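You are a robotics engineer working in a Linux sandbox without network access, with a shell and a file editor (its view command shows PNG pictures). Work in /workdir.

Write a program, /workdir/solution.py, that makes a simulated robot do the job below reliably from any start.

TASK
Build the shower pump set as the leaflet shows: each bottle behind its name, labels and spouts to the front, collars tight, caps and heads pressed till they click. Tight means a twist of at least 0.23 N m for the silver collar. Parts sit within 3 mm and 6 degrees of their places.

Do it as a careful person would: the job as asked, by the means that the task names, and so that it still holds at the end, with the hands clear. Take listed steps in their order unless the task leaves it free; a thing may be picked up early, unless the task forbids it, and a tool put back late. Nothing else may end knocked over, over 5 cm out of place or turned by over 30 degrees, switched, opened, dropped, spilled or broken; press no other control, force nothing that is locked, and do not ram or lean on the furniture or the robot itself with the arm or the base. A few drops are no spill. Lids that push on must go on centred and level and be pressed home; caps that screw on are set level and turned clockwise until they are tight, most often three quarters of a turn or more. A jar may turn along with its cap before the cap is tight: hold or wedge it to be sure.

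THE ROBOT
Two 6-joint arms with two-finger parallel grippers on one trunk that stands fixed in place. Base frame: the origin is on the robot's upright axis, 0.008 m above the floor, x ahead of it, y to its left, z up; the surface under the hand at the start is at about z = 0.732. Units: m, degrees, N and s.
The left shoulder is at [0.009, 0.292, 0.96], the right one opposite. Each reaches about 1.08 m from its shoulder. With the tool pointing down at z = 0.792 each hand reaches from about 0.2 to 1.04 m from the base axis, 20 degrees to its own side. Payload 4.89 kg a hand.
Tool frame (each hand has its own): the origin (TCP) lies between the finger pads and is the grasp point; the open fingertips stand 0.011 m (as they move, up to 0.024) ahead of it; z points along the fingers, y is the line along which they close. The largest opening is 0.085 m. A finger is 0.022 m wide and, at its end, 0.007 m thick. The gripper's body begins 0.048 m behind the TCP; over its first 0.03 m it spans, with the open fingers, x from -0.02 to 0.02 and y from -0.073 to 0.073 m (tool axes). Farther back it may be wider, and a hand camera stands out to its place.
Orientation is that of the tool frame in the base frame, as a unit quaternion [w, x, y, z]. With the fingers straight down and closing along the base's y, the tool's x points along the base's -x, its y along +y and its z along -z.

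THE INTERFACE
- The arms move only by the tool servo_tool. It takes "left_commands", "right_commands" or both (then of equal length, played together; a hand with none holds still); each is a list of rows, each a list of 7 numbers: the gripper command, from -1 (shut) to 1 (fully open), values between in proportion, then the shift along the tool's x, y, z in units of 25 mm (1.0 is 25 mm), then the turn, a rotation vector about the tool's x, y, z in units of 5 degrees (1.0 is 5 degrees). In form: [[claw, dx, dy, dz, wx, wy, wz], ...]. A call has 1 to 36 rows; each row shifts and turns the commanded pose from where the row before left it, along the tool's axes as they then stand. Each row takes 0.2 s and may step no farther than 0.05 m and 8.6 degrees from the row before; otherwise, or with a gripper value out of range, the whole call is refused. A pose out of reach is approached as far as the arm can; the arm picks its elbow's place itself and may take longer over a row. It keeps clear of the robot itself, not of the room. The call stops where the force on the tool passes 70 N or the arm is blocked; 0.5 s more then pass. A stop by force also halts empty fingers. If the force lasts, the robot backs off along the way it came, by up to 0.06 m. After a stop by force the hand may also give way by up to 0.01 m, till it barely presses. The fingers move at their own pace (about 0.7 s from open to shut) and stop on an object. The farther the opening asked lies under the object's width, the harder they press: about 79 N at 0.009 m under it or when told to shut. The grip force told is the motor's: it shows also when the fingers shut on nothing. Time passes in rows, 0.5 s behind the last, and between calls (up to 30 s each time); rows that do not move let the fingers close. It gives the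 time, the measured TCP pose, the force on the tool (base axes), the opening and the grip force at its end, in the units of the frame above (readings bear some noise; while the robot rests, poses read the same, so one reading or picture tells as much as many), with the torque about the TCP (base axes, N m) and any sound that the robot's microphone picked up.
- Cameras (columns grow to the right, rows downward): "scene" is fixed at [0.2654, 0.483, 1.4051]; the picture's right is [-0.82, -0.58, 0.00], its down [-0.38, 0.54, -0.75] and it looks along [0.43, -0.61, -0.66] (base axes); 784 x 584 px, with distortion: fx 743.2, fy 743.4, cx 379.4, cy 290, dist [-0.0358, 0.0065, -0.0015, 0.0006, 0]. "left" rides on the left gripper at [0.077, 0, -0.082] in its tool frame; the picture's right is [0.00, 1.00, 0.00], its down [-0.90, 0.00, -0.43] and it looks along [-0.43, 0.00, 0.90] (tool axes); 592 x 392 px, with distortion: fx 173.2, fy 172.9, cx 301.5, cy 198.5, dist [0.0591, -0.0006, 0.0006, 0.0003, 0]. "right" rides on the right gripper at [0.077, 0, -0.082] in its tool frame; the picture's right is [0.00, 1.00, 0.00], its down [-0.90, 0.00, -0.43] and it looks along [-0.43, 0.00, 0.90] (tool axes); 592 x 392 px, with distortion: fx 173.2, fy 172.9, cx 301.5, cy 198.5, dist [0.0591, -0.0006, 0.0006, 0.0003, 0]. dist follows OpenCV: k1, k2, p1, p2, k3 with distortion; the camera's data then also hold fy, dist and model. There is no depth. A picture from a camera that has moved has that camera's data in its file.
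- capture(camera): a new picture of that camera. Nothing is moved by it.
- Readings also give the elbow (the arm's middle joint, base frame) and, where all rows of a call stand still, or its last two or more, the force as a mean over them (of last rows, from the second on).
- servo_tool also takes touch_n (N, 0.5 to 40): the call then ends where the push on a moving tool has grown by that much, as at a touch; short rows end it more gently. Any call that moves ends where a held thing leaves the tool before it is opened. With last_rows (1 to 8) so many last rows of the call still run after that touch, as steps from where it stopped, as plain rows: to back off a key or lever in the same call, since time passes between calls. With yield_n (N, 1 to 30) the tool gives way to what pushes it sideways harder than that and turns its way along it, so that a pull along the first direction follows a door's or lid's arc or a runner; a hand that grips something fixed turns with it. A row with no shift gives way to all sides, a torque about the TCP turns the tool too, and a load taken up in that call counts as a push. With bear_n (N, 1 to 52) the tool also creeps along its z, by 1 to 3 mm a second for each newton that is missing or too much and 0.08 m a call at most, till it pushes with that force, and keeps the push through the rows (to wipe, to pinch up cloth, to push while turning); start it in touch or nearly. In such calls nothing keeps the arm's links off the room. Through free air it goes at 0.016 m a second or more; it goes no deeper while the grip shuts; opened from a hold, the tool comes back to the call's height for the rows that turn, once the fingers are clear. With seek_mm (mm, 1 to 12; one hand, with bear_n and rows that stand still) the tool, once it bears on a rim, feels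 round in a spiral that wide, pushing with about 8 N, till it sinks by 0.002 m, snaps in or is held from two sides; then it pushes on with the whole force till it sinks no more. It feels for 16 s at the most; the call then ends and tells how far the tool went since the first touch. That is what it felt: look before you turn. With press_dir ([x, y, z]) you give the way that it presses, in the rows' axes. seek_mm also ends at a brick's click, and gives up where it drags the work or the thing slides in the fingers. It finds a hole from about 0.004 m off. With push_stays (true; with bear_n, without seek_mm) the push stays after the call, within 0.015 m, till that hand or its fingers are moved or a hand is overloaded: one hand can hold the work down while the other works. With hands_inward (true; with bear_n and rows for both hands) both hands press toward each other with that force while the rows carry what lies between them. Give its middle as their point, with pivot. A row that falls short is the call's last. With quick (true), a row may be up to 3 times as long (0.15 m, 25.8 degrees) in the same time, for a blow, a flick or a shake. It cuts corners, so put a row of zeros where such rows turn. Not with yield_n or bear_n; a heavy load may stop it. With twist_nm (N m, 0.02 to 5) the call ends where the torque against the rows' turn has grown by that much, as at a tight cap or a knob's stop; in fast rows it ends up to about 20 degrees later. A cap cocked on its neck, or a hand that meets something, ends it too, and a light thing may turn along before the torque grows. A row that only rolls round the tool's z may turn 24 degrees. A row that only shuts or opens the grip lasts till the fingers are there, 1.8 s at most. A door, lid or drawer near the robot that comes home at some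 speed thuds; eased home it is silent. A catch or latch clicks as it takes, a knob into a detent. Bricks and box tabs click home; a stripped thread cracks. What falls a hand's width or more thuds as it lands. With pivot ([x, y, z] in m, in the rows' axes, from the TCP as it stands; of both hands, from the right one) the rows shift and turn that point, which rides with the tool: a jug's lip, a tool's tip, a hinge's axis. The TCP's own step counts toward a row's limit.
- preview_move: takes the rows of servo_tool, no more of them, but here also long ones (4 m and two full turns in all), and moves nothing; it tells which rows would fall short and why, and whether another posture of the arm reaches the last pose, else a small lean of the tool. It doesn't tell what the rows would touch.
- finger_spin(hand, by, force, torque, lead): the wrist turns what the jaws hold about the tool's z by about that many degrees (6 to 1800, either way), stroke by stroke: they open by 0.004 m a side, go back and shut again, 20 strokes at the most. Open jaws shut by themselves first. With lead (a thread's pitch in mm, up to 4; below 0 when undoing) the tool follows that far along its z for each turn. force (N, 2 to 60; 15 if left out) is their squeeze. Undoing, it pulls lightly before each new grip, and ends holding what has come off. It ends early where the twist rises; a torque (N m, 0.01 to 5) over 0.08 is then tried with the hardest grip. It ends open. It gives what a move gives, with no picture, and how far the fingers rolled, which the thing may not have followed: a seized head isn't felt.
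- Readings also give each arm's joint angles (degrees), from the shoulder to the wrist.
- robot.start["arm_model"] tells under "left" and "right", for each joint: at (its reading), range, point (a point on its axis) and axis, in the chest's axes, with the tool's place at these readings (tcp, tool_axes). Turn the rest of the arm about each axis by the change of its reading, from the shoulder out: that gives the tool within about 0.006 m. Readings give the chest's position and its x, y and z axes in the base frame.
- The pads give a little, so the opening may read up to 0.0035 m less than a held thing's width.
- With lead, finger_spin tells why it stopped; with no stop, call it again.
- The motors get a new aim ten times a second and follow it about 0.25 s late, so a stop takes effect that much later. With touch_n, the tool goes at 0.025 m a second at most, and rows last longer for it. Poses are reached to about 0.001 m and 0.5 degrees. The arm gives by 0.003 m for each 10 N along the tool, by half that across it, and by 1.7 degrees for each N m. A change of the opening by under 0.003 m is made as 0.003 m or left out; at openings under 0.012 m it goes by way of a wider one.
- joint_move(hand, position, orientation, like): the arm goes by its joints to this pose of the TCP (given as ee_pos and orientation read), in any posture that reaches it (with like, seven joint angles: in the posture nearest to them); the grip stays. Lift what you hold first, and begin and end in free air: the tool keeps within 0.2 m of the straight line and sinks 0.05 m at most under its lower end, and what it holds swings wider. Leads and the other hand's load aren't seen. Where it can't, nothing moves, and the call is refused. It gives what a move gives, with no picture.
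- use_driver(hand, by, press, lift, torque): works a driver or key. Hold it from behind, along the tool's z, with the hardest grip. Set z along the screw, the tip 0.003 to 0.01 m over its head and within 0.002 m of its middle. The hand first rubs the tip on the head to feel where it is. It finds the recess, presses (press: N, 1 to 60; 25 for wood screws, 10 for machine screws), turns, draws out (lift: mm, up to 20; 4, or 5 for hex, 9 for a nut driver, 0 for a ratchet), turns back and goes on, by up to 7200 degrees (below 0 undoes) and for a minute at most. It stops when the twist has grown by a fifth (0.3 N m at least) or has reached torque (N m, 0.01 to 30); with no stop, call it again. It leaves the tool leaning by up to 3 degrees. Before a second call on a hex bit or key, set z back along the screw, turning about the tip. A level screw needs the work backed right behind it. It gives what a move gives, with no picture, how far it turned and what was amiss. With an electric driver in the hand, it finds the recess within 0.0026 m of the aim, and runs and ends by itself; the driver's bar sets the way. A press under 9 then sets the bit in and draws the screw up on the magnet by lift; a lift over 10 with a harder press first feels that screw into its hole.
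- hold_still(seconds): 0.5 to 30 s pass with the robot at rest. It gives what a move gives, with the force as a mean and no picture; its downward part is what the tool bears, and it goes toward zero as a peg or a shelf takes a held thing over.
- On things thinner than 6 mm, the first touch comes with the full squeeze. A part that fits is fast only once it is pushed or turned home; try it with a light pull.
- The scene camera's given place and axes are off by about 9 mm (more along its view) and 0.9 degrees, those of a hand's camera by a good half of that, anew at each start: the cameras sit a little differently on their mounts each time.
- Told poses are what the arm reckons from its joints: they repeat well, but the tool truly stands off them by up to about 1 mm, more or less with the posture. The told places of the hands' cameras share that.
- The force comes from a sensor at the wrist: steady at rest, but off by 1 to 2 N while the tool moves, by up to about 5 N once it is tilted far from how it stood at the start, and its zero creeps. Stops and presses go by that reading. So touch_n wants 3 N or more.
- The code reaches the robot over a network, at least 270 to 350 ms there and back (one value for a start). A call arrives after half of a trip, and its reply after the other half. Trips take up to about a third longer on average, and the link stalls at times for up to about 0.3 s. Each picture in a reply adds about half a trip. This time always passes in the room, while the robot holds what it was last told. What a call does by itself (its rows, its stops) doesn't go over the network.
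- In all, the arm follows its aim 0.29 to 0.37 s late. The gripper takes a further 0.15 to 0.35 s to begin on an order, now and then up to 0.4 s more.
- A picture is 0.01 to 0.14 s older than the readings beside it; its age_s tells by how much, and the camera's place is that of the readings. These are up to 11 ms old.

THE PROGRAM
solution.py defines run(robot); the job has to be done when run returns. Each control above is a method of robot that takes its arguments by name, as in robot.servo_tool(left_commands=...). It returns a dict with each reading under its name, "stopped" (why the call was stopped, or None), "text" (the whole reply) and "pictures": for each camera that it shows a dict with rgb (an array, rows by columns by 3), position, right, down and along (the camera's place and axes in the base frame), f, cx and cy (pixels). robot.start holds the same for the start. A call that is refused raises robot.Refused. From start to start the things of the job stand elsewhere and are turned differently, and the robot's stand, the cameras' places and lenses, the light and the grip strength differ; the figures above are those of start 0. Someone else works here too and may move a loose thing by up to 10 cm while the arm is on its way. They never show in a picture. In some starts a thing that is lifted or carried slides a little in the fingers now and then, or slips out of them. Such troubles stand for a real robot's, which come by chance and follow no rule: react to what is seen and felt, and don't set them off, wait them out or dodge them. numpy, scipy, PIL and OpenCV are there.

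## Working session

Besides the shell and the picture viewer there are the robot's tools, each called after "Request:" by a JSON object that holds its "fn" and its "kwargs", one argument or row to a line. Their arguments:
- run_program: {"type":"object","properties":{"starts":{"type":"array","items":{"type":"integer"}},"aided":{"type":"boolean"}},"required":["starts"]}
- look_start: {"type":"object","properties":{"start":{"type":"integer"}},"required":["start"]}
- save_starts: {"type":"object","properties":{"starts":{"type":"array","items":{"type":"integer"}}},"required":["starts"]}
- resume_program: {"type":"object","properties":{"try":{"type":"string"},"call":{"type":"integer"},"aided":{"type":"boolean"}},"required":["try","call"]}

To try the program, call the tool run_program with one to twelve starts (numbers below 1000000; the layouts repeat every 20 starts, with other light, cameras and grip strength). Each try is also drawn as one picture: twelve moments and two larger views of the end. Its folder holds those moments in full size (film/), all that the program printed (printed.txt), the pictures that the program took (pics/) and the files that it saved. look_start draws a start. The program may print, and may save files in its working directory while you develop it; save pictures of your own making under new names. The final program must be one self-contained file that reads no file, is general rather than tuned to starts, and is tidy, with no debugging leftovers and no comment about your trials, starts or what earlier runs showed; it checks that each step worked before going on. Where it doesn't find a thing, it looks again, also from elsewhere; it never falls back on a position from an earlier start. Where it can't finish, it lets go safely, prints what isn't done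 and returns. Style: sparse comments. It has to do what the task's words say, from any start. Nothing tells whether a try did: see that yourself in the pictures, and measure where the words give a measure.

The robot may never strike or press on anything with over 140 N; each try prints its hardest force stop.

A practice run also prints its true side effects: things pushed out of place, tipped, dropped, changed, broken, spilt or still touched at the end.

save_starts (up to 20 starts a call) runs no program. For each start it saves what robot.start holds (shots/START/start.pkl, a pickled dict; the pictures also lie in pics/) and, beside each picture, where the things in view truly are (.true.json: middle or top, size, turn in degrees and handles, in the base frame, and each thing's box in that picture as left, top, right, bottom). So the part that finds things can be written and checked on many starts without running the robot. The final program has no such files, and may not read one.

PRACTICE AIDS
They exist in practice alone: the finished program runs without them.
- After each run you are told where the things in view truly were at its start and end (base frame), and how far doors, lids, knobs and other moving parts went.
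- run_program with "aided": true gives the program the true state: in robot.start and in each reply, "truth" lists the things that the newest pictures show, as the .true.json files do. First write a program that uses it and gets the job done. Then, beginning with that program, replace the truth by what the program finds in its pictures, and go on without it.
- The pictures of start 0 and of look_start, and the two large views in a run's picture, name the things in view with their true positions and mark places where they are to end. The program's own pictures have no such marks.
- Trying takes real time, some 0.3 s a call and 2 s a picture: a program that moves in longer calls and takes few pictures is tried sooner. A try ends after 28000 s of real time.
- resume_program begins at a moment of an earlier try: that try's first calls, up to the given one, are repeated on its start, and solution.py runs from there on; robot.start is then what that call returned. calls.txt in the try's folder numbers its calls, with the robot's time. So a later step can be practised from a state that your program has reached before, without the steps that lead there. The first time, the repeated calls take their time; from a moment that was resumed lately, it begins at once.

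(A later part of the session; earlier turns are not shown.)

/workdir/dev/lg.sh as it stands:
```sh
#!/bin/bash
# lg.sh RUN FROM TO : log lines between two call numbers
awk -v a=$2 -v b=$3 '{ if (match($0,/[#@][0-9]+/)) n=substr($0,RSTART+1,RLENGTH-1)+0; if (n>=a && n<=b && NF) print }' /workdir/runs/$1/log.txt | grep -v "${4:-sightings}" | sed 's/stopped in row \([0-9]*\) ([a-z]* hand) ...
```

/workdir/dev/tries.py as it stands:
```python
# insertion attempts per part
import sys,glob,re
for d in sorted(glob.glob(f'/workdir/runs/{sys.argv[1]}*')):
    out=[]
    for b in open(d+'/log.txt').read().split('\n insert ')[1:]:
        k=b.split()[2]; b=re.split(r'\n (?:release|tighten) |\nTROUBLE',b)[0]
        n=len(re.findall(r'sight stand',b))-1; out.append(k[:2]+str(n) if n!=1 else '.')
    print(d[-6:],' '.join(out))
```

Request:
{"fn": "run_program", "kwargs": {
  "starts": [112,113,114,115,116,117,118,119,120,121,122,123]
}}

```text
start 112: the program ran to its end; ended at 1368 s after 512 calls; force stops 0; side effects: none; picture: runs/026_start112/film.png
truly, at the start (base frame, m): pump stand middle [0.766, -0.197, 0.802], turned 75.0 degrees; black drip tray middle [0.554, -0.218, 0.745], turned 53.0 degrees; drip grate middle [0.422, -0.417, 0.748], turned 41.0 degrees; shampoo refill bottle middle [0.85, 0.078, 0.796], turned -102.0 degrees; white pump middle [0.761, -0.417, 0.823], turned -111.0 degrees; conditioner refill bottle middle [0.743, -0.015, 0.796], turned -119.0 degrees; white pump middle [0.746, -0.458, 0.823], turned -111.0 degrees; body wash refill bottle middle [0.779, 0.076, 0.796], turned -104.0 degrees; white pump middle [0.73, -0.498, 0.823], turned -111.0 degrees; bamboo top plate middle [0.513, 0.165, 0.742], turned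 -109.0 degrees; silver collar middle [0.665, -0.049, 0.745], turned -63.0 degrees; black pump head middle [0.565, -0.345, 0.747], turned -82.0 degrees; silver collar middle [0.657, 0.028, 0.745], turned -98.0 degrees; black pump head middle [0.644, -0.387, 0.747], turned -93.0 degrees; silver collar middle [0.65, 0.131, 0.745], turned 14.0 degrees; black pump head middle [0.614, -0.474, 0.747], turned -81.0 degrees
truly, at the end (base frame, m): pump stand middle [0.515, -0.161, 0.802], turned 76.0 degrees; black drip tray middle [0.549, -0.17, 0.759], turned -104.0 degrees; drip grate middle [0.548, -0.169, 0.766], turned -104.0 degrees; shampoo refill bottle middle [0.469, -0.211, 0.81], turned 76.0 degrees; white pump middle [0.469, -0.211, 0.835], turned -13.0 degrees; conditioner refill bottle middle [0.483, -0.152, 0.81], turned 76.0 degrees; white pump middle [0.483, -0.152, 0.835], turned -33.0 degrees; body wash refill bottle middle [0.498, -0.095, 0.81], turned 76.0 degrees; white pump middle [0.498, -0.094, 0.835], turned -13.0 degrees; bamboo top plate middle [0.483, -0.152, 0.851], turned 76.0 degrees; silver collar middle [0.469, -0.211, 0.868], turned -130.0 degrees; black pump head middle [0.486, -0.216, 0.906], turned 73.0 degrees; silver collar middle [0.483, -0.152, 0.868], turned -170.0 degrees; black pump head middle [0.499, -0.157, 0.907], turned 75.0 degrees; silver collar middle [0.498, -0.095, 0.868], turned -36.0 degrees; black pump head middle [0.514, -0.099, 0.907], turned 75.0 degrees
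@434 ('head', 0) Trying again: the head was not gripped.

start 113: the program ran to its end; ended at 1008 s after 435 calls; force stops 0; side effects: none; picture: runs/026_start113/film.png
truly, at the start (base frame, m): pump stand middle [0.746, -0.137, 0.8], turned -84.0 degrees; black drip tray middle [0.909, -0.162, 0.745], turned 90.0 degrees; drip grate middle [0.568, -0.389, 0.748], turned -169.0 degrees; shampoo refill bottle middle [0.864, 0.2, 0.795], turned -109.0 degrees; white pump middle [0.886, -0.339, 0.822], turned -103.0 degrees; conditioner refill bottle middle [0.773, 0.058, 0.795], turned -86.0 degrees; white pump middle [0.877, -0.381, 0.822], turned -103.0 degrees; body wash refill bottle middle [0.885, 0.004, 0.795], turned -78.0 degrees; white pump middle [0.867, -0.422, 0.822], turned -103.0 degrees; bamboo top plate middle [0.521, -0.04, 0.742], turned 72.0 degrees; silver collar middle [0.709, 0.046, 0.744], turned 30.0 degrees; black pump head middle [0.687, -0.301, 0.746], turned -125.0 degrees; silver collar middle [0.622, 0.051, 0.744], turned -81.0 degrees; black pump head middle [0.717, -0.367, 0.746], turned 94.0 degrees; silver collar middle [0.589, 0.115, 0.744], turned -62.0 degrees; black pump head middle [0.765, -0.314, 0.746], turned -82.0 degrees
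truly, at the end (base frame, m): pump stand middle [0.454, 0.214, 0.8], turned -99.0 degrees; black drip tray middle [0.421, 0.22, 0.758], turned 81.0 degrees; drip grate middle [0.421, 0.219, 0.765], turned 81.0 degrees; shampoo refill bottle middle [0.495, 0.267, 0.808], turned -99.0 degrees; white pump middle [0.476, 0.152, 0.833], turned -102.0 degrees; conditioner refill bottle middle [0.485, 0.209, 0.808], turned -99.0 degrees; white pump middle [0.495, 0.268, 0.833], turned -145.0 degrees; body wash refill bottle middle [0.476, 0.151, 0.808], turned -99.0 degrees; white pump middle [0.485, 0.21, 0.833], turned -63.0 degrees; bamboo top plate middle [0.485, 0.209, 0.849], turned -99.0 degrees; silver collar middle [0.476, 0.151, 0.865], turned -129.0 degrees; black pump head middle [0.478, 0.27, 0.902], turned -97.0 degrees; silver collar middle [0.485, 0.209, 0.865], turned -174.0 degrees; black pump head middle [0.46, 0.155, 0.902], turned -100.0 degrees; silver collar middle [0.495, 0.267, 0.865], turned -139.0 degrees; black pump head middle [0.468, 0.212, 0.902], turned -99.0 degrees

start 114: the program ran to its end; ended at 1231 s after 496 calls; force stops 0; side effects: none; picture: runs/026_start114/film.png
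truly, at the start (base frame, m): pump stand middle [0.872, -0.098, 0.81], turned 63.0 degrees; black drip tray middle [0.603, -0.185, 0.755], turned 86.0 degrees; drip grate middle [0.6, -0.387, 0.758], turned 77.0 degrees; shampoo refill bottle middle [0.968, 0.242, 0.805], turned 109.0 degrees; white pump middle [0.844, -0.326, 0.831], turned -78.0 degrees; conditioner refill bottle middle [0.844, 0.088, 0.805], turned -85.0 degrees; white pump middle [0.852, -0.367, 0.831], turned -78.0 degrees; body wash refill bottle middle [0.842, 0.201, 0.805], turned -137.0 degrees; white pump middle [0.861, -0.409, 0.831], turned -78.0 degrees; bamboo top plate middle [0.658, 0.035, 0.752], turned -77.0 degrees; silver collar middle [0.781, 0.084, 0.755], turned -83.0 degrees; black pump head middle [0.686, -0.123, 0.756], turned -118.0 degrees; silver collar middle [0.714, 0.186, 0.755], turned -102.0 degrees; black pump head middle [0.682, -0.243, 0.756], turned -69.0 degrees; silver collar middle [0.773, 0.232, 0.755], turned -119.0 degrees; black pump head middle [0.712, -0.331, 0.756], turned -61.0 degrees
truly, at the end (base frame, m): pump stand middle [0.53, -0.25, 0.81], turned 62.0 degrees; black drip tray middle [0.56, -0.266, 0.768], turned -118.0 degrees; drip grate middle [0.559, -0.265, 0.775], turned -118.0 degrees; shampoo refill bottle middle [0.474, -0.286, 0.818], turned 63.0 degrees; white pump middle [0.475, -0.286, 0.843], turned -23.0 degrees; conditioner refill bottle middle [0.501, -0.234, 0.818], turned 62.0 degrees; white pump middle [0.501, -0.234, 0.843], turned -61.0 degrees; body wash refill bottle middle [0.528, -0.182, 0.818], turned 62.0 degrees; white pump middle [0.528, -0.182, 0.843], turned 82.0 degrees; bamboo top plate middle [0.501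, -0.235, 0.859], turned 62.0 degrees; silver collar middle [0.474, -0.286, 0.875], turned 73.0 degrees; black pump head middle [0.516, -0.241, 0.912], turned 62.0 degrees; silver collar middle [0.501, -0.234, 0.875], turned 106.0 degrees; black pump head middle [0.489, -0.293, 0.912], turned 63.0 degrees; silver collar middle [0.528, -0.182, 0.875], turned -104.0 degrees; black pump head middle [0.543, -0.19, 0.912], turned 62.0 degrees

start 115: the program ran to its end; ended at 1232 s after 488 calls; force stops 0; side effects: none; picture: runs/026_start115/film.png
truly, at the start (base frame, m): pump stand middle [0.795, -0.164, 0.81], turned 79.0 degrees; black drip tray middle [0.549, -0.075, 0.748], turned 163.0 degrees; drip grate middle [0.499, -0.246, 0.752], turned 35.0 degrees; shampoo refill bottle middle [0.828, 0.204, 0.804], turned 77.0 degrees; white pump middle [0.783, -0.356, 0.834], turned -92.0 degrees; conditioner refill bottle middle [0.846, 0.022, 0.804], turned -121.0 degrees; white pump middle [0.782, -0.403, 0.834], turned -92.0 degrees; body wash refill bottle middle [0.825, 0.106, 0.804], turned -66.0 degrees; white pump middle [0.78, -0.45, 0.834], turned -92.0 degrees; bamboo top plate middle [0.461, 0.122, 0.745], turned -139.0 degrees; silver collar middle [0.724, 0.042, 0.748], turned 175.0 degrees; black pump head middle [0.636, -0.2, 0.75], turned -44.0 degrees; silver collar middle [0.622, 0.044, 0.748], turned -98.0 degrees; black pump head middle [0.685, -0.342, 0.75], turned -74.0 degrees; silver collar middle [0.624, 0.112, 0.748], turned -95.0 degrees; black pump head middle [0.533, -0.426, 0.75], turned -61.0 degrees
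truly, at the end (base frame, m): pump stand middle [0.515, -0.16, 0.81], turned 79.0 degrees; black drip tray middle [0.553, -0.167, 0.763], turned -101.0 degrees; drip grate middle [0.552, -0.168, 0.771], turned -101.0 degrees; shampoo refill bottle middle [0.468, -0.217, 0.819], turned 78.0 degrees; white pump middle [0.467, -0.217, 0.846], turned -35.0 degrees; conditioner refill bottle middle [0.48, -0.154, 0.819], turned 79.0 degrees; white pump middle [0.48, -0.154, 0.846], turned -3.0 degrees; body wash refill bottle middle [0.493, -0.089, 0.819], turned 79.0 degrees; white pump middle [0.492, -0.089, 0.846], turned -10.0 degrees; bamboo top plate middle [0.48, -0.154, 0.864], turned 79.0 degrees; silver collar middle [0.493, -0.089, 0.882], turned 27.0 degrees; black pump head middle [0.485, -0.221, 0.924], turned 79.0 degrees; silver collar middle [0.468, -0.217, 0.882], turned 65.0 degrees; black pump head middle [0.51, -0.093, 0.925], turned 78.0 degrees; silver collar middle [0.48, -0.154, 0.882], turned 131.0 degrees; black pump head middle [0.498, -0.157, 0.924], turned 79.0 degrees
@175 ('cap', 0) Trying again: the cap has moved.

start 116: the program ran to its end; ended at 1042 s after 422 calls; force stops 0; side effects: none; picture: runs/026_start116/film.png
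truly, at the start (base frame, m): pump stand middle [0.771, -0.193, 0.811], turned -78.0 degrees; black drip tray middle [0.517, -0.101, 0.75], turned 35.0 degrees; drip grate middle [0.429, -0.434, 0.754], turned 108.0 degrees; shampoo refill bottle middle [0.806, 0.156, 0.805], turned -87.0 degrees; white pump middle [0.813, -0.402, 0.834], turned -100.0 degrees; conditioner refill bottle middle [0.848, -0.009, 0.805], turned -71.0 degrees; white pump middle [0.805, -0.447, 0.834], turned -100.0 degrees; body wash refill bottle middle [0.82, 0.067, 0.805], turned 174.0 degrees; white pump middle [0.797, -0.493, 0.834], turned -100.0 degrees; bamboo top plate middle [0.553, 0.118, 0.747], turned -66.0 degrees; silver collar middle [0.761, 0.002, 0.75], turned -85.0 degrees; black pump head middle [0.595, -0.219, 0.752], turned -86.0 degrees; silver collar middle [0.677, 0.004, 0.75], turned -60.0 degrees; black pump head middle [0.519, -0.308, 0.752], turned -86.0 degrees; silver collar middle [0.701, 0.099, 0.75], turned -79.0 degrees; black pump head middle [0.664, -0.387, 0.752], turned 145.0 degrees
truly, at the end (base frame, m): pump stand middle [0.44, -0.039, 0.811], turned -78.0 degrees; black drip tray middle [0.404, -0.046, 0.765], turned -78.0 degrees; drip grate middle [0.405, -0.046, 0.772], turned -78.0 degrees; shampoo refill bottle middle [0.46, 0.03, 0.819], turned -78.0 degrees; white pump middle [0.46, 0.03, 0.846], turned 163.0 degrees; conditioner refill bottle middle [0.473, -0.032, 0.819], turned -78.0 degrees; body wash refill bottle middle [0.486, -0.093, 0.819], turned -78.0 degrees; white pump middle [0.486, -0.093, 0.846], turned 177.0 degrees; bamboo top plate middle [0.474, -0.031, 0.863], turned 102.0 degrees; silver collar middle [0.486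, -0.093, 0.88], turned -107.0 degrees; black pump head middle [0.442, 0.027, 0.921], turned -78.0 degrees; silver collar middle [0.46, 0.03, 0.88], turned -55.0 degrees; black pump head middle [0.455, -0.035, 0.921], turned -78.0 degrees; silver collar middle [0.473, -0.032, 0.88], turned 78.0 degrees; black pump head middle [0.468, -0.097, 0.921], turned -78.0 degrees; post cap middle [0.451, 0.078, 0.879], turned -129.0 degrees

start 117: the program ran to its end; ended at 1014 s after 420 calls; force stops 0; side effects: none; picture: runs/026_start117/film.png
truly, at the start (base frame, m): pump stand middle [0.724, -0.068, 0.811], turned -100.0 degrees; black drip tray middle [0.452, -0.178, 0.755], turned -105.0 degrees; drip grate middle [0.584, -0.12, 0.758], turned -87.0 degrees; shampoo refill bottle middle [0.74, 0.327, 0.806], turned 110.0 degrees; white pump middle [0.758, -0.261, 0.833], turned -96.0 degrees; conditioner refill bottle middle [0.789, 0.131, 0.806], turned -118.0 degrees; white pump middle [0.753, -0.304, 0.833], turned -96.0 degrees; body wash refill bottle middle [0.71, 0.182, 0.806], turned -84.0 degrees; white pump middle [0.749, -0.347, 0.833], turned -96.0 degrees; bamboo top plate middle [0.483, 0.113, 0.751], turned -110.0 degrees; silver collar middle [0.592, 0.024, 0.754], turned -86.0 degrees; black pump head middle [0.647, -0.24, 0.756], turned -87.0 degrees; silver collar middle [0.582, 0.184, 0.754], turned -81.0 degrees; black pump head middle [0.589, -0.313, 0.756], turned -107.0 degrees; silver collar middle [0.662, 0.239, 0.754], turned -84.0 degrees; black pump head middle [0.66, -0.376, 0.756], turned 131.0 degrees
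truly, at the end (base frame, m): pump stand middle [0.694, -0.04, 0.811], turned -115.0 degrees; black drip tray middle [0.664, -0.025, 0.768], turned -115.0 degrees; drip grate middle [0.663, -0.026, 0.775], turned -115.0 degrees; shampoo refill bottle middle [0.75, 0.001, 0.819], turned -115.0 degrees; white pump middle [0.75, 0.001, 0.844], turned 160.0 degrees; conditioner refill bottle middle [0.725, -0.053, 0.819], turned -115.0 degrees; white pump middle [0.725, -0.053, 0.844], turned 131.0 degrees; body wash refill bottle middle [0.699, -0.107, 0.819], turned -115.0 degrees; white pump middle [0.699, -0.107, 0.844], turned 128.0 degrees; bamboo top plate middle [0.724, -0.053, 0.86], turned -115.0 degrees; silver collar middle [0.75, 0.001, 0.877], turned -74.0 degrees; black pump head middle [0.684, -0.1, 0.915], turned -115.0 degrees; silver collar middle [0.725, -0.053, 0.877], turned -72.0 degrees; black pump head middle [0.734, 0.008, 0.915], turned -115.0 degrees; silver collar middle [0.699, -0.107, 0.877], turned -74.0 degrees; black pump head middle [0.71, -0.046, 0.915], turned -115.0 degrees

start 118: the program ran to its end; ended at 782 s after 279 calls; force stops 0; side effects: none; picture: runs/026_start118/film.png
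truly, at the start (base frame, m): pump stand middle [0.69, -0.116, 0.809], turned -117.0 degrees; black drip tray middle [0.423, -0.203, 0.751], turned 92.0 degrees; drip grate middle [0.442, -0.449, 0.755], turned -53.0 degrees; shampoo refill bottle middle [0.806, 0.204, 0.804], turned 16.0 degrees; white pump middle [0.753, -0.319, 0.831], turned -99.0 degrees; conditioner refill bottle middle [0.721, 0.073, 0.804], turned -99.0 degrees; white pump middle [0.746, -0.363, 0.831], turned -99.0 degrees; body wash refill bottle middle [0.717, 0.179, 0.804], turned -85.0 degrees; white pump middle [0.739, -0.406, 0.831], turned -99.0 degrees; bamboo top plate middle [0.415, 0.034, 0.748], turned -54.0 degrees; silver collar middle [0.548, 0.009, 0.751], turned -80.0 degrees; black pump head middle [0.506, -0.171, 0.753], turned -99.0 degrees; silver collar middle [0.616, 0.072, 0.751], turned -45.0 degrees; black pump head middle [0.548, -0.293, 0.753], turned -114.0 degrees; silver collar middle [0.574, 0.206, 0.751], turned -101.0 degrees; black pump head middle [0.586, -0.417, 0.753], turned -49.0 degrees
truly, at the end (base frame, m): pump stand middle [0.693, -0.117, 0.809], turned -117.0 degrees; black drip tray middle [0.659, -0.102, 0.767], turned 63.0 degrees; drip grate middle [0.66, -0.101, 0.775], turned 63.0 degrees; shampoo refill bottle middle [0.806, 0.204, 0.804], turned 16.0 degrees; white pump middle [0.753, -0.319, 0.831], turned -99.0 degrees; conditioner refill bottle middle [0.721, 0.073, 0.804], turned -99.0 degrees; white pump middle [0.746, -0.363, 0.831], turned -99.0 degrees; body wash refill bottle middle [0.717, 0.179, 0.804], turned -85.0 degrees; white pump middle [0.739, -0.406, 0.831], turned -99.0 degrees; bamboo top plate middle [0.415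, 0.034, 0.748], turned -54.0 degrees; silver collar middle [0.548, 0.009, 0.751], turned -80.0 degrees; black pump head middle [0.506, -0.171, 0.753], turned -99.0 degrees; silver collar middle [0.616, 0.072, 0.751], turned -45.0 degrees; black pump head middle [0.548, -0.293, 0.753], turned -114.0 degrees; silver collar middle [0.574, 0.206, 0.751], turned -101.0 degrees; black pump head middle [0.586, -0.417, 0.753], turned -49.0 degrees
@50 ('grate', 0) Trying again: the grate has moved.
@78 ('bottle', 0) Trying again: the hand met something on its way to the stand.
@98 ('tray', 0) Trying again: the hand met something on its way to the tray.
@137 ('tray', 0) Trying again: the hand met something on its way to the tray.
Trying again: the tray was not found.
Trying again: the tray was not found.
@226 ('tray', 0) Trying again: the hand met something on its way to the tray.
Trying again: the tray was not found.
Stopped: the tray was not found. Not fitted: tray 1, grate 1, bottle 1, bottle 2, bottle 3, plate 1, cap 1, cap 2, pump 1, pump 2, pump 3, collar 1, collar 2, collar 3, head 1, head 2, head 3

start 119: the program ran to its end; ended at 1130 s after 445 calls; force stops 0; side effects: none; picture: runs/026_start119/film.png
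truly, at the start (base frame, m): pump stand middle [0.696, 0.022, 0.796], turned -179.0 degrees; black drip tray middle [0.562, 0.155, 0.741], turned 178.0 degrees; drip grate middle [0.55, -0.152, 0.745], turned 177.0 degrees; shampoo refill bottle middle [0.89, 0.282, 0.791], turned -9.0 degrees; white pump middle [0.791, -0.198, 0.817], turned -107.0 degrees; conditioner refill bottle middle [0.802, 0.149, 0.791], turned -109.0 degrees; white pump middle [0.779, -0.238, 0.817], turned -107.0 degrees; body wash refill bottle middle [0.885, 0.192, 0.791], turned -15.0 degrees; white pump middle [0.766, -0.278, 0.817], turned -107.0 degrees; bamboo top plate middle [0.506, 0.324, 0.738], turned 57.0 degrees; silver collar middle [0.699, 0.144, 0.741], turned -103.0 degrees; black pump head middle [0.594, -0.208, 0.743], turned -104.0 degrees; silver collar middle [0.619, 0.219, 0.741], turned -89.0 degrees; black pump head middle [0.61, -0.252, 0.743], turned -92.0 degrees; silver collar middle [0.711, 0.199, 0.741], turned -105.0 degrees; black pump head middle [0.618, -0.36, 0.743], turned -93.0 degrees
truly, at the end (base frame, m): pump stand middle [0.696, 0.021, 0.796], turned -179.0 degrees; black drip tray middle [0.697, 0.055, 0.754], turned -178.0 degrees; drip grate middle [0.697, 0.055, 0.761], turned -179.0 degrees; shampoo refill bottle middle [0.755, -0.008, 0.804], turned -179.0 degrees; white pump middle [0.755, -0.008, 0.828], turned 93.0 degrees; conditioner refill bottle middle [0.698, -0.01, 0.804], turned -179.0 degrees; white pump middle [0.698, -0.01, 0.828], turned 91.0 degrees; body wash refill bottle middle [0.64, -0.012, 0.804], turned -179.0 degrees; white pump middle [0.641, -0.012, 0.828], turned 89.0 degrees; bamboo top plate middle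 [0.697, -0.011, 0.844], turned 1.0 degrees; silver collar middle [0.755, -0.008, 0.86], turned -129.0 degrees; black pump head middle [0.64, 0.004, 0.897], turned -179.0 degrees; silver collar middle [0.64, -0.012, 0.86], turned -52.0 degrees; black pump head middle [0.697, 0.006, 0.897], turned -179.0 degrees; silver collar middle [0.698, -0.01, 0.86], turned -70.0 degrees; black pump head middle [0.755, 0.008, 0.897], turned -179.0 degrees

start 120: the program ran to its end; ended at 1156 s after 479 calls; force stops 0; side effects: none; picture: runs/026_start120/film.png
truly, at the start (base frame, m): pump stand middle [0.683, -0.176, 0.8], turned -97.0 degrees; black drip tray middle [0.54, -0.152, 0.74], turned -97.0 degrees; drip grate middle [0.442, -0.187, 0.744], turned 110.0 degrees; shampoo refill bottle middle [0.758, 0.195, 0.795], turned -87.0 degrees; white pump middle [0.736, -0.392, 0.823], turned -115.0 degrees; conditioner refill bottle middle [0.761, -0.009, 0.795], turned -94.0 degrees; white pump middle [0.717, -0.434, 0.823], turned -115.0 degrees; body wash refill bottle middle [0.76, 0.1, 0.795], turned -128.0 degrees; white pump middle [0.698, -0.475, 0.823], turned -115.0 degrees; bamboo top plate middle [0.516, 0.093, 0.737], turned 120.0 degrees; silver collar middle [0.696, 0.015, 0.74], turned -84.0 degrees; black pump head middle [0.567, -0.339, 0.742], turned -56.0 degrees; silver collar middle [0.644, 0.051, 0.74], turned -96.0 degrees; black pump head middle [0.543, -0.393, 0.742], turned -89.0 degrees; silver collar middle [0.672, 0.119, 0.74], turned 11.0 degrees; black pump head middle [0.582, -0.473, 0.742], turned -129.0 degrees
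truly, at the end (base frame, m): pump stand middle [0.44, -0.159, 0.8], turned -96.0 degrees; black drip tray middle [0.403, -0.156, 0.755], turned -96.0 degrees; drip grate middle [0.404, -0.155, 0.762], turned -96.0 degrees; shampoo refill bottle middle [0.481, -0.101, 0.809], turned -95.0 degrees; white pump middle [0.48, -0.101, 0.835], turned -28.0 degrees; conditioner refill bottle middle [0.473, -0.162, 0.809], turned -96.0 degrees; white pump middle [0.467, -0.225, 0.835], turned -154.0 degrees; body wash refill bottle middle [0.467, -0.225, 0.809], turned -96.0 degrees; white pump middle [0.474, -0.162, 0.835], turned 168.0 degrees; bamboo top plate middle [0.474, -0.163, 0.852], turned -97.0 degrees; silver collar middle [0.473, -0.162, 0.869], turned 179.0 degrees; black pump head middle [0.463, -0.099, 0.91], turned -97.0 degrees; silver collar middle [0.481, -0.101, 0.869], turned 170.0 degrees; black pump head middle [0.456, -0.16, 0.91], turned -97.0 degrees; silver collar middle [0.467, -0.225, 0.869], turned -84.0 degrees; black pump head middle [0.449, -0.223, 0.91], turned -96.0 degrees
@216 ('pump', 1) Trying again: the part slipped out.

start 121: the program ran to its end; ended at 919 s after 408 calls; force stops 0; side effects: none; picture: runs/026_start121/film.png
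truly, at the start (base frame, m): pump stand middle [0.817, -0.067, 0.812], turned -76.0 degrees; black drip tray middle [0.649, 0.008, 0.754], turned 92.0 degrees; drip grate middle [0.645, -0.263, 0.757], turned -95.0 degrees; shampoo refill bottle middle [0.795, 0.324, 0.806], turned -120.0 degrees; white pump middle [0.912, -0.281, 0.834], turned -84.0 degrees; conditioner refill bottle middle [0.831, 0.137, 0.806], turned -77.0 degrees; white pump middle [0.917, -0.325, 0.834], turned -84.0 degrees; body wash refill bottle middle [0.832, 0.246, 0.806], turned -71.0 degrees; white pump middle [0.922, -0.369, 0.834], turned -84.0 degrees; bamboo top plate middle [0.92, 0.164, 0.75], turned 95.0 degrees; silver collar middle [0.753, 0.116, 0.753], turned -82.0 degrees; black pump head middle [0.82, -0.241, 0.755], turned -84.0 degrees; silver collar middle [0.667, 0.162, 0.753], turned -83.0 degrees; black pump head middle [0.726, -0.283, 0.755], turned -70.0 degrees; silver collar middle [0.621, 0.231, 0.753], turned 19.0 degrees; black pump head middle [0.767, -0.356, 0.755], turned -100.0 degrees
truly, at the end (base frame, m): pump stand middle [0.635, -0.056, 0.812], turned -76.0 degrees; black drip tray middle [0.601, -0.065, 0.767], turned 104.0 degrees; drip grate middle [0.601, -0.064, 0.775], turned -76.0 degrees; shampoo refill bottle middle [0.652, 0.011, 0.82], turned -76.0 degrees; white pump middle [0.668, -0.048, 0.846], turned -67.0 degrees; conditioner refill bottle middle [0.668, -0.048, 0.82], turned -75.0 degrees; white pump middle [0.653, 0.011, 0.846], turned -81.0 degrees; body wash refill bottle middle [0.683, -0.106, 0.82], turned -76.0 degrees; white pump middle [0.683, -0.107, 0.846], turned -71.0 degrees; bamboo top plate middle [0.668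, -0.048, 0.862], turned 104.0 degrees; silver collar middle [0.652, 0.011, 0.879], turned -122.0 degrees; black pump head middle [0.666, -0.111, 0.919], turned -76.0 degrees; silver collar middle [0.668, -0.048, 0.879], turned 76.0 degrees; black pump head middle [0.636, 0.007, 0.919], turned -76.0 degrees; silver collar middle [0.683, -0.106, 0.879], turned -172.0 degrees; black pump head middle [0.651, -0.052, 0.919], turned -76.0 degrees

start 122: the program ran to its end; ended at 1671 s after 624 calls; force stops 0; side effects: none; picture: runs/026_start122/film.png
truly, at the start (base frame, m): pump stand middle [0.783, 0.115, 0.821], turned 9.0 degrees; black drip tray middle [0.531, -0.15, 0.759], turned -155.0 degrees; drip grate middle [0.663, -0.327, 0.763], turned 5.0 degrees; shampoo refill bottle middle [0.831, 0.37, 0.815], turned -87.0 degrees; white pump middle [0.875, -0.096, 0.844], turned -81.0 degrees; conditioner refill bottle middle [0.809, 0.253, 0.815], turned -102.0 degrees; white pump middle [0.882, -0.143, 0.844], turned -81.0 degrees; body wash refill bottle middle [0.75, 0.354, 0.815], turned 31.0 degrees; white pump middle [0.89, -0.189, 0.844], turned -81.0 degrees; bamboo top plate middle [0.492, 0.15, 0.755], turned -134.0 degrees; silver collar middle [0.718, 0.268, 0.758], turned 142.0 degrees; black pump head middle [0.639, -0.036, 0.76], turned -117.0 degrees; silver collar middle [0.658, 0.295, 0.758], turned -168.0 degrees; black pump head middle [0.725, -0.122, 0.76], turned -59.0 degrees; silver collar middle [0.592, 0.32, 0.758], turned -102.0 degrees; black pump head middle [0.673, -0.24, 0.76], turned -100.0 degrees
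truly, at the end (base frame, m): pump stand middle [0.53, -0.206, 0.821], turned 83.0 degrees; black drip tray middle [0.567, -0.21, 0.774], turned 83.0 degrees; drip grate middle [0.566, -0.211, 0.781], turned 83.0 degrees; shampoo refill bottle middle [0.487, -0.267, 0.829], turned 82.0 degrees; white pump middle [0.503, -0.138, 0.857], turned -127.0 degrees; conditioner refill bottle middle [0.494, -0.202, 0.829], turned 81.0 degrees; white pump middle [0.494, -0.202, 0.857], turned -131.0 degrees; body wash refill bottle middle [0.502, -0.138, 0.829], turned 83.0 degrees; white pump middle [0.488, -0.267, 0.857], turned -169.0 degrees; bamboo top plate middle [0.495, -0.202, 0.874], turned -97.0 degrees; silver collar middle [0.487, -0.267, 0.892], turned 38.0 degrees; black pump head middle [0.506, -0.27, 0.934], turned 80.0 degrees; silver collar middle [0.494, -0.202, 0.892], turned 92.0 degrees; black pump head middle [0.521, -0.141, 0.934], turned 83.0 degrees; silver collar middle [0.502, -0.138, 0.892], turned 151.0 degrees; black pump head middle [0.513, -0.204, 0.933], turned 84.0 degrees
@26 ('tray', 0) Trying again: the part slipped out.
@162 ('plate', 0) Trying again: the part slipped out.
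@221 ('cap', 1) Trying again: the part slipped out.

start 123: the program ran to its end; ended at 3182 s after 1080 calls; force stops 2, the hardest at 79 N; side effects: none; picture: runs/026_start123/film.png
truly, at the start (base frame, m): pump stand middle [0.847, 0.115, 0.817], turned 96.0 degrees; black drip tray middle [0.535, 0.153, 0.755], turned 28.0 degrees; drip grate middle [0.592, -0.009, 0.758], turned -111.0 degrees; shampoo refill bottle middle [0.835, 0.487, 0.811], turned -96.0 degrees; white pump middle [0.882, -0.094, 0.84], turned -95.0 degrees; conditioner refill bottle middle [0.816, 0.297, 0.811], turned -139.0 degrees; white pump middle [0.878, -0.141, 0.84], turned -95.0 degrees; body wash refill bottle middle [0.808, 0.388, 0.811], turned 134.0 degrees; white pump middle [0.874, -0.188, 0.84], turned -95.0 degrees; bamboo top plate middle [0.577, 0.403, 0.751], turned 99.0 degrees; silver collar middle [0.707, 0.248, 0.754], turned -76.0 degrees; black pump head middle [0.73, 0.036, 0.756], turned -65.0 degrees; silver collar middle [0.663, 0.317, 0.754], turned -88.0 degrees; black pump head middle [0.746, -0.047, 0.756], turned -121.0 degrees; silver collar middle [0.694, 0.458, 0.754], turned -63.0 degrees; black pump head middle [0.677, -0.176, 0.756], turned -81.0 degrees
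truly, at the end (base frame, m): pump stand middle [0.736, -0.1, 0.817], turned 50.0 degrees; black drip tray middle [0.764, -0.125, 0.769], turned -130.0 degrees; drip grate middle [0.765, -0.124, 0.777], turned 50.0 degrees; shampoo refill bottle middle [0.667, -0.128, 0.837], turned 50.0 degrees; white pump middle [0.753, -0.03, 0.879], turned 36.0 degrees; conditioner refill bottle middle [0.711, -0.075, 0.848], turned 46.0 degrees; white pump middle [0.709, -0.078, 0.875], turned 175.0 degrees; body wash refill bottle middle [0.755, -0.027, 0.852], turned -4.0 degrees; white pump middle [0.667, -0.128, 0.865], turned 170.0 degrees; bamboo top plate middle [0.71, -0.079, 0.893], turned -132.0 degrees; silver collar middle [0.667, -0.129, 0.9], turned -85.0 degrees; black pump head middle [0.699, -0.103, 0.951], turned -10.0 degrees; silver collar middle [0.706, -0.081, 0.91], turned -67.0 degrees; black pump head middle [0.729, -0.031, 0.956], turned -109.0 degrees; silver collar middle [0.75, -0.033, 0.914], turned -92.0 degrees; black pump head middle [0.651, -0.14, 0.943], turned -56.0 degrees
@26 ('tray', 0) Trying again: the part slipped out.
@45 ('tray', 0) Trying again: the part slipped out.
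@565 ('head', 2) Trying again: stopped in row 3 (left hand): the force on the tool passed its limit at 70 N (the readings are from after the stop); the commanded pose is now the measured one.
@700 ('head', 2) Trying again: the head does not go into its seat.
Trying again: the part slipped out.
@802 ('head', 2) Trying again: the head has moved.
@808 ('head', 2) Trying again: the hand met something on its way to the head.
@875 ('head', 2) Trying again: the head was not gripped.
Trying again: stopped in row 6 (left hand): the force on the tool passed its limit at 79 N (the readings are from after the stop); the commanded pose is now the measured one.
@1009 ('head', 2) Trying again: the head was not found.
@1065 ('head', 2) Trying again: the head met something above its seat.
Trying again: the place for the head is taken.
Trying again: the place for the head is taken.
Trying again: the place for the head is taken.
Stopped: the place for the head is taken. Not fitted: head 3
```

```bash
cd /workdir; python dev/tries.py 026; dev/lg.sh 026_start118 60 100
```

```text
art112 . . . bo4 . . . . . . . . . . . . .
art113 . gr2 . . . . . . . . . . . . . . .
art114 . . . . bo3 . . . . . . . . . . . .
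art115 . . bo2 . . . . . . . . . . . . . .
art116 . . . . . . . . . . . . . . . . .
art117 . . . . . . . . . . . . . . . . .
art118 tr2 gr2
art119 . gr3 . . . . . . . . . . . . . . .
art120 tr2 . . . bo4 . . . . pu-1 . . . . . . . .
art121 . . . . . . . . . . . . . . . . .
art122 tr-1 . . . bo2 . pl-1 . . ca-1 . . . . . . . . . .
art123 tr-1 tr-1 tr2 . bo4 . . . . . . . . . . . . . . he12 he0
fit31 @60 held_at grate 0.78 d -0.1 0.3 -0.1 r 0.2 -0.3 0.1
fit32 @60 held_at grate 0.78 d -0.1 0.3 -0.1 r 0.2 -0.3 0.1
fit33 @60 held_at grate 0.78 d -0.1 0.3 -0.1 r 0.2 -0.3 0.1
fit34 @60 sight stand 0.71 d -0.1 0.1 0.2 r 0.2 -0.3 -0.1
#61 t158 r align n1 g8 -> 661.3 -102.4 816.1 y-26.9 F -0.3 -0.1 -0.1 T 0.01 gap 13.6/29  
#62 t159 r align n1 g8 -> 661.4 -101.4 815.7 y-26.9 F -0.4 0.1 -0.3 T 0.0 gap 13.6/30  
#63 t160 r align n1 g8 -> 662.5 -101.6 814.2 y-26.9 F 0.2 -0.4 0.0 T 0.0 gap 13.6/30  
#64 t162 r feel n11 g8 -> 662.1 -101.6 807.5 y-26.9 F -0.9 -0.3 1.8 T 0.01 gap 13.6/30 STOP6 touch
#65 t163 r go n2 g8 -> 662.1 -102.4 816.6 y-27.4 F -0.4 0.0 -1.1 T 0.0 gap 13.6/30  
fit35 @66 held_at grate 0.78 d -0.1 -0.2 -0.4 r -0.9 0.0 0.1
fit36 @66 held_at grate 0.78 d -0.0 -0.2 -0.4 r -0.9 0.0 0.1
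fit37 @66 held_at grate 0.78 d -0.0 -0.2 -0.4 r -0.9 0.0 0.1
fit38 @66 sight stand 0.69 d -0.2 -0.2 0.2 r 0.2 -0.3 0.0
#67 t165 r align n1 g8 -> 660.9 -102.3 814.8 y-27.4 F 0.0 0.1 -0.7 T 0.01 gap 13.6/30  
#68 t168 r feel n11 g8 -> 660.7 -102.2 794.8 y-27.4 F -0.6 -0.1 2.3 T 0.02 gap 13.6/30 STOP11 touch
release @68 right
#69 t170 r grip n1 g21 -> 660.7 -102.4 794.8 y-27.4 F -0.5 -0.5 0.8 T 0.0 gap 21.1/0  
#70 t171 r go n3 g21 -> 660.6 -102.5 829.9 y-27.4 F -0.3 0.4 0.1 T 0.0 gap 21.1/0  
inspect @70 right grate 659.2 -101.9 762.2 y-117 t1 [0.0 -35.5 17.7 y0 t0]
fit39 @71 sight stand 0.65 d -0.2 -0.2 0.5 r 0.2 0.1 0.1
fit40 @71 <genexpr> grate 0.78 d 0.6 0.4 1.5 r -1.0 -0.1 0.1
OFF grate 0.5 -0.1 -0.0 -0.2
== install @71 bottle 0
relocate @71 stand 691.9 -117.3 742.7 y-117 t0
pick @71 left stand 691.9 -117.3 742.7 y-117 t0 [0.0 5.4 48.6 y180 t180]
#72 t181 r park n28 g21 -> 382.1 -620.2 1081.1 y0.1 F -0.4 0.4 0.1 T 0.0 gap 21.1/0  
#73 t190 l travel n36 g17 -> 570.2 169.6 912.5 y-71.0 F -0.1 0.1 -0.1 T -0.01 gap 17.7/0  
#74 t193 l travel n11 g17 -> 696.1 -120.2 912.8 y-117.1 F -0.6 -0.2 0.0 T 0.0 gap 17.7/0  
fit41 @75 track stand 0.77 d -0.1 -0.7 0.0 r -0.0 -0.0 -0.1
#76 t197 l go n11 g17 -> 695.9 -119.5 827.8 y-117.1 F 0.3 -0.1 0.4 T 0.01 gap 17.7/0  
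#77 t200 l feel n8 g17 -> 696.6 -119.9 794.2 y-117.0 F -0.6 0.2 -0.1 T -0.01 gap 17.7/0 STOP8 touch
#78 t201 l go n3 g17 -> 695.8 -118.7 827.6 y-116.5 F 0.2 -0.1 -0.2 T -0.02 gap 17.7/0  
TROUBLE ('bottle', 0) the hand met something on its way to the stand
locate @78 stand 691.3 -116.9 742.7 y-117 t0
#79 t209 l park n32 g17 -> 384.2 620.8 1081.3 y-0.3 F -0.2 0.2 -0.3 T 0.0 gap 17.7/0  
#80 t217 r travel n33 g60 -> 691.4 -118.1 981.3 y-80.1 F -0.8 0.1 0.4 T 0.01 gap 60.5/0  
#82 t222 r travel n17 g60 -> 690.9 -117.5 982.5 y-0.1 F 0.0 -0.3 -0.1 T 0.0 gap 60.5/0  
#84 t227 r travel n17 g60 -> 691.0 -117.3 982.1 y80.3 F -0.3 -0.1 0.0 T 0.01 gap 60.5/0  
#86 t243 r travel n35 g60 -> 690.8 -117.4 922.0 y-79.9 F -0.2 0.4 0.7 T 0.01 gap 60.5/0  
#88 t248 r travel n17 g60 -> 691.5 -116.1 922.5 y-0.2 F -0.1 -0.3 0.3 T 0.01 gap 60.5/0  
#90 t253 r travel n17 g60 -> 691.5 -115.9 922.4 y80.0 F -0.4 -0.2 0.5 T 0.0 gap 60.5/0  
LOCATE stand 0.65 at [ 691. -116.  742.] best 0.64 tilt 0 at [ 691. -116.  742.] views [81, 83, 85, 87, 89, 91]
== install @91 tray 0
pick @91 left tray 658.0 -102.2 756.1 y63 t0 [0.0 0.0 30.0 y180 t180]
#92 t272 r park n25 g60 -> 379.0 -619.6 1080.6 y-0.2 F -0.2 0.3 0.2 T 0.01 gap 60.5/0  
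#93 t280 l travel n36 g51 -> 560.8 155.2 913.1 y40.2 F -0.1 0.2 0.0 T -0.01 gap 51.7/0  
#94 t283 l travel n10 g51 -> 659.3 -103.7 913.7 y62.9 F -0.5 0.3 0.0 T -0.01 gap 51.7/0  
fit42 @95 track tray 0.61 d 1.1 -1.0 0.0 r -0.0 -0.0 0.2
#96 t288 l go n16 g51 -> 659.7 -102.8 818.8 y62.9 F -0.3 -0.3 -0.1 T 0.01 gap 51.7/0  
#97 t290 l feel n7 g51 -> 660.3 -102.1 794.0 y62.9 F -1.8 0.9 1.3 T 0.0 gap 51.7/0 STOP7 touch
#98 t292 l go n2 g51 -> 659.2 -101.0 818.7 y62.9 F 0.0 0.2 -0.1 T -0.01 gap 51.7/0  
TROUBLE ('tray', 0) the hand met something on its way to the tray
locate @98 tray 659.5 -101.7 756.1 y63 t0
#99 t299 l park n33 g51 -> 378.2 618.6 1079.2 y0.5 F -0.3 -0.2 0.3 T -0.02 gap 51.7/0  
#100 t307 r travel n33 g60 -> 660.2 -101.4 981.0 y-80.0 F -0.2 -0.3 0.3 T 0.01 gap 60.5/0  
```

```bash
cd /workdir && grep -h "== install\|TIGHT\|PUSH\|TROUBLE\|OFF" runs/026_start123/log.txt | cut -c1-110 | tr '\n' ';' | cut -c1-2500; echo; dev/lg.sh 026_start123 553 567
```

```text
== install @18 tray 0;TROUBLE ('tray', 0) the part slipped out;== install @38 tray 0;TROUBLE ('tray', 0) the part slipped out;== install @57 tray 0;  OFF tray -0.3 0.8 0.0 0.0;== install @77 grate 0;  OFF grate -0.4 0.4 -0.0 -0.1;== install @95 bottle 0;  OFF bottle 0.1 -0.1 -0.0 -1.1;== install @141 bottle 1;  OFF bottle 0.0 -0.3 -0.0 0.1;== install @156 bottle 2;  OFF bottle -0.2 -0.7 -0.0 0.2;== install @186 plate 0;  OFF plate -1.0 0.3 -0.0 -0.2;== install @205 cap 0;  PUSH cap 25 True;  OFF cap -0.4 -0.0 0.0 -0.0;== install @229 cap 1;  PUSH cap 24 False;  OFF cap 0.3 -0.3 -0.0 0.1;  PUSH cap 34 True;  OFF cap -0.1 0.1 -0.0 0.1;== install @266 pump 0;  OFF pump -0.6 -0.6 0.0 -0.0;== install @289 pump 1;  OFF pump -0.3 -0.6 0.0 0.2;== install @308 pump 2;  OFF pump -0.0 0.1 0.0 -0.2;== install @328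 collar 0;  TIGHT 0.57 turned 1283 sunk 10.2;== install @381 collar 1;  TIGHT 0.38 turned 1288 sunk 12.0;== install @426 collar 2;  TIGHT 0.39 turned 1432 sunk 11.8;== install @478 head 0;  PUSH head 30 True;  OFF head -0.2 -0.4 0.0 0.3;== install @503 head 1;  PUSH head 24 True;  OFF head -0.4 -0.1 -0.0 1.9;== install @527 head 2;  PUSH head 34 False;  OFF head 0.2 -2.0 0.0 0.1;TROUBLE ('head', 2) stopped in row 3 (left hand): the force on the tool passed its limit at 70 N (the readings;== install @565 head 2;  PUSH head 56 False;  PUSH head 57 False;  PUSH head 58 False;  PUSH head 25 False;  PUSH head 57 False;  PUSH head 58 False;TROUBLE ('head', 2) the head does not go into its seat;== install @748 head 2;TROUBLE ('head', 2) the head has moved;== install @802 head 2;TROUBLE ('head', 2) the hand met something on its way to the head;== install @864 head 2;TROUBLE ('head', 2) the head was not gripped;== install @960 head 2;TROUBLE ('head', 2) the head was not found;== install @1055 head 2;TROUBLE ('head', 2) the head met something above its seat;

#553 t1419 l go n3 g31 -> 548.2 96.5 975.1 y-173.9 F 0.3 -0.2 0.2 T -0.01 gap 30.5/0  
inspect @553 left head 550.3 96.4 915.7 y96 t0 [64.9 35.6 181.0 y0 t0]
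fit407 @554 sight stand 0.68 d -1.2 -0.3 0.7 r 0.1 -0.4 -0.1
fit408 @554 sight pump 0.55 d -0.6 -0.8 -0.0 r -0.1 0.0 0.0
fit409 @554 <genexpr> head 0.67 d -0.5 -0.1 -1.0 r 0.0 -0.1 -0.0
fit410 @554 <genexpr> head 0.37 d -1.5 0.9 -1.0 r 0.1 -0.0 -6.2
fit411 @554 <genexpr> head 0.31 d -2.1 0.9 -0.7 r 0.1 -0.0 -2.6
fit412 @554 <genexpr> head 0.34 d -2.3 0.9 -0.6 r 0.1 -0.1 0.7
fit413 @554 <genexpr> head 0.35 d -2.4 0.8 -0.6 r 0.1 -0.1 1.5
fit414 @554 <genexpr> head 0.35 d -2.2 0.8 -0.6 r 0.1 -0.1 -0.9
fit415 @554 <genexpr> head 0.37 d -2.0 0.7 -0.8 r 0.1 -0.1 0.7
fit416 @554 <genexpr> head 0.38 d -1.8 0.8 -0.9 r 0.1 -0.1 -1.4
fit417 @554 <genexpr> head 0.42 d -1.7 0.7 -1.0 r 0.0 -0.1 -0.1
fit418 @554 <genexpr> head 0.65 d -1.5 0.6 -1.1 r -0.0 -0.1 7.9
fit419 @554 <genexpr> head 0.68 d -1.6 0.6 -1.0 r -0.0 -0.1 4.0
fit420 @554 <genexpr> head 0.69 d -1.5 0.6 -1.1 r -0.0 -0.1 0.1
fit421 @554 <genexpr> head 0.68 d -1.5 0.7 -1.1 r 0.0 -0.1 -3.7
fit422 @554 <genexpr> head 0.47 d -2.0 0.7 -0.8 r -0.0 -0.1 2.1
fit423 @554 <genexpr> head 0.49 d -2.0 0.6 -0.8 r -0.0 -0.1 -1.2
fit424 @554 <genexpr> head 0.38 d -2.1 0.6 -0.7 r -0.0 -0.1 -0.7
fit425 @554 <genexpr> head 0.34 d -1.9 0.5 -0.9 r -0.0 -0.1 1.0
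fit426 @554 <genexpr> head 0.36 d -2.0 0.5 -0.8 r -0.1 -0.1 0.4
fit427 @554 <genexpr> head 0.37 d -2.0 0.5 -0.8 r -0.1 -0.1 0.7
fit428 @554 <genexpr> head 0.37 d -2.1 0.6 -0.8 r -0.1 -0.1 -2.9
fit429 @554 <genexpr> head 0.32 d -1.9 0.5 -0.8 r -0.0 -0.1 -2.2
fit430 @554 <genexpr> head 0.34 d -1.9 0.4 -0.8 r -0.1 -0.1 4.0
OFF head 0.2 -2.0 0.0 0.1
press @554 left head 550.6 96.4 927.7 y96 t0
#555 t1421 l grip n1 g0 -> 548.2 96.4 974.9 y-174.4 F 0.3 -0.1 0.3 T 0.0 gap 0.0/56  
#556 t1424 l travel n8 g0 -> 551.2 97.0 992.8 y-173.6 F -0.2 -0.8 0.1 T 0.01 gap 0.0/56  
#557 t1425 l align n1 g0 -> 550.4 95.9 991.7 y-174.2 F -0.2 -0.3 -0.2 T 0.01 gap 0.0/55  
#558 t1426 l align n1 g0 -> 550.2 96.9 990.7 y-174.2 F 0.3 -0.1 0.1 T 0.02 gap 0.0/56  
#559 t1428 l align n1 g0 -> 550.0 96.6 990.0 y-174.2 F 0.1 -0.1 0.1 T 0.02 gap 0.0/56  
#560 t1431 l feel n11 g0 -> 550.6 96.2 969.4 y-174.2 F 0.3 -0.4 1.8 T 0.02 gap 0.0/58 STOP11 touch
#561 t1432 l push n3 g0 -> 550.7 96.0 969.2 y-174.2 F -0.7 -0.2 9.6 T 0.02 gap 0.0/59  
#562 t1434 l push n3 g0 -> 550.3 95.9 968.9 y-174.2 F -2.5 0.3 18.7 T 0.03 gap 0.0/59  
#563 t1436 l push n3 g0 -> 550.4 95.8 968.9 y-174.2 F -4.1 1.5 27.8 T 0.03 gap 0.0/59  
#564 t1438 l push n3 g0 -> 550.4 95.8 968.8 y-174.2 F -5.0 0.2 35.9 T 0.02 gap 0.0/59  
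#565 t1439 l push n3 g0 -> 551.5 95.9 965.1 y-173.7 F -0.1 -0.8 3.0 T 0.02 gap 0.0/56 STOP3 force on the tool passed its limit a snap
TROUBLE ('head', 2) STOP3 force on the tool passed its limit at 70 N (the readings are from after the stop); the commanded pose is now the measured on
== install @565 head 2
pick @565 right head 550.6 96.4 927.7 y96 t0 [0.0 0.0 27.9 y-90 t180]
#566 t1447 l park n33 g0 -> 379.7 619.5 1078.3 y-0.1 F 0.9 -1.0 0.4 T 0.02 gap 0.0/56  
#567 t1456 r travel n36 g33 -> 528.3 0.1 991.3 y161.1 F 0.8 -0.4 -0.9 T -0.03 gap 32.4/0  
```

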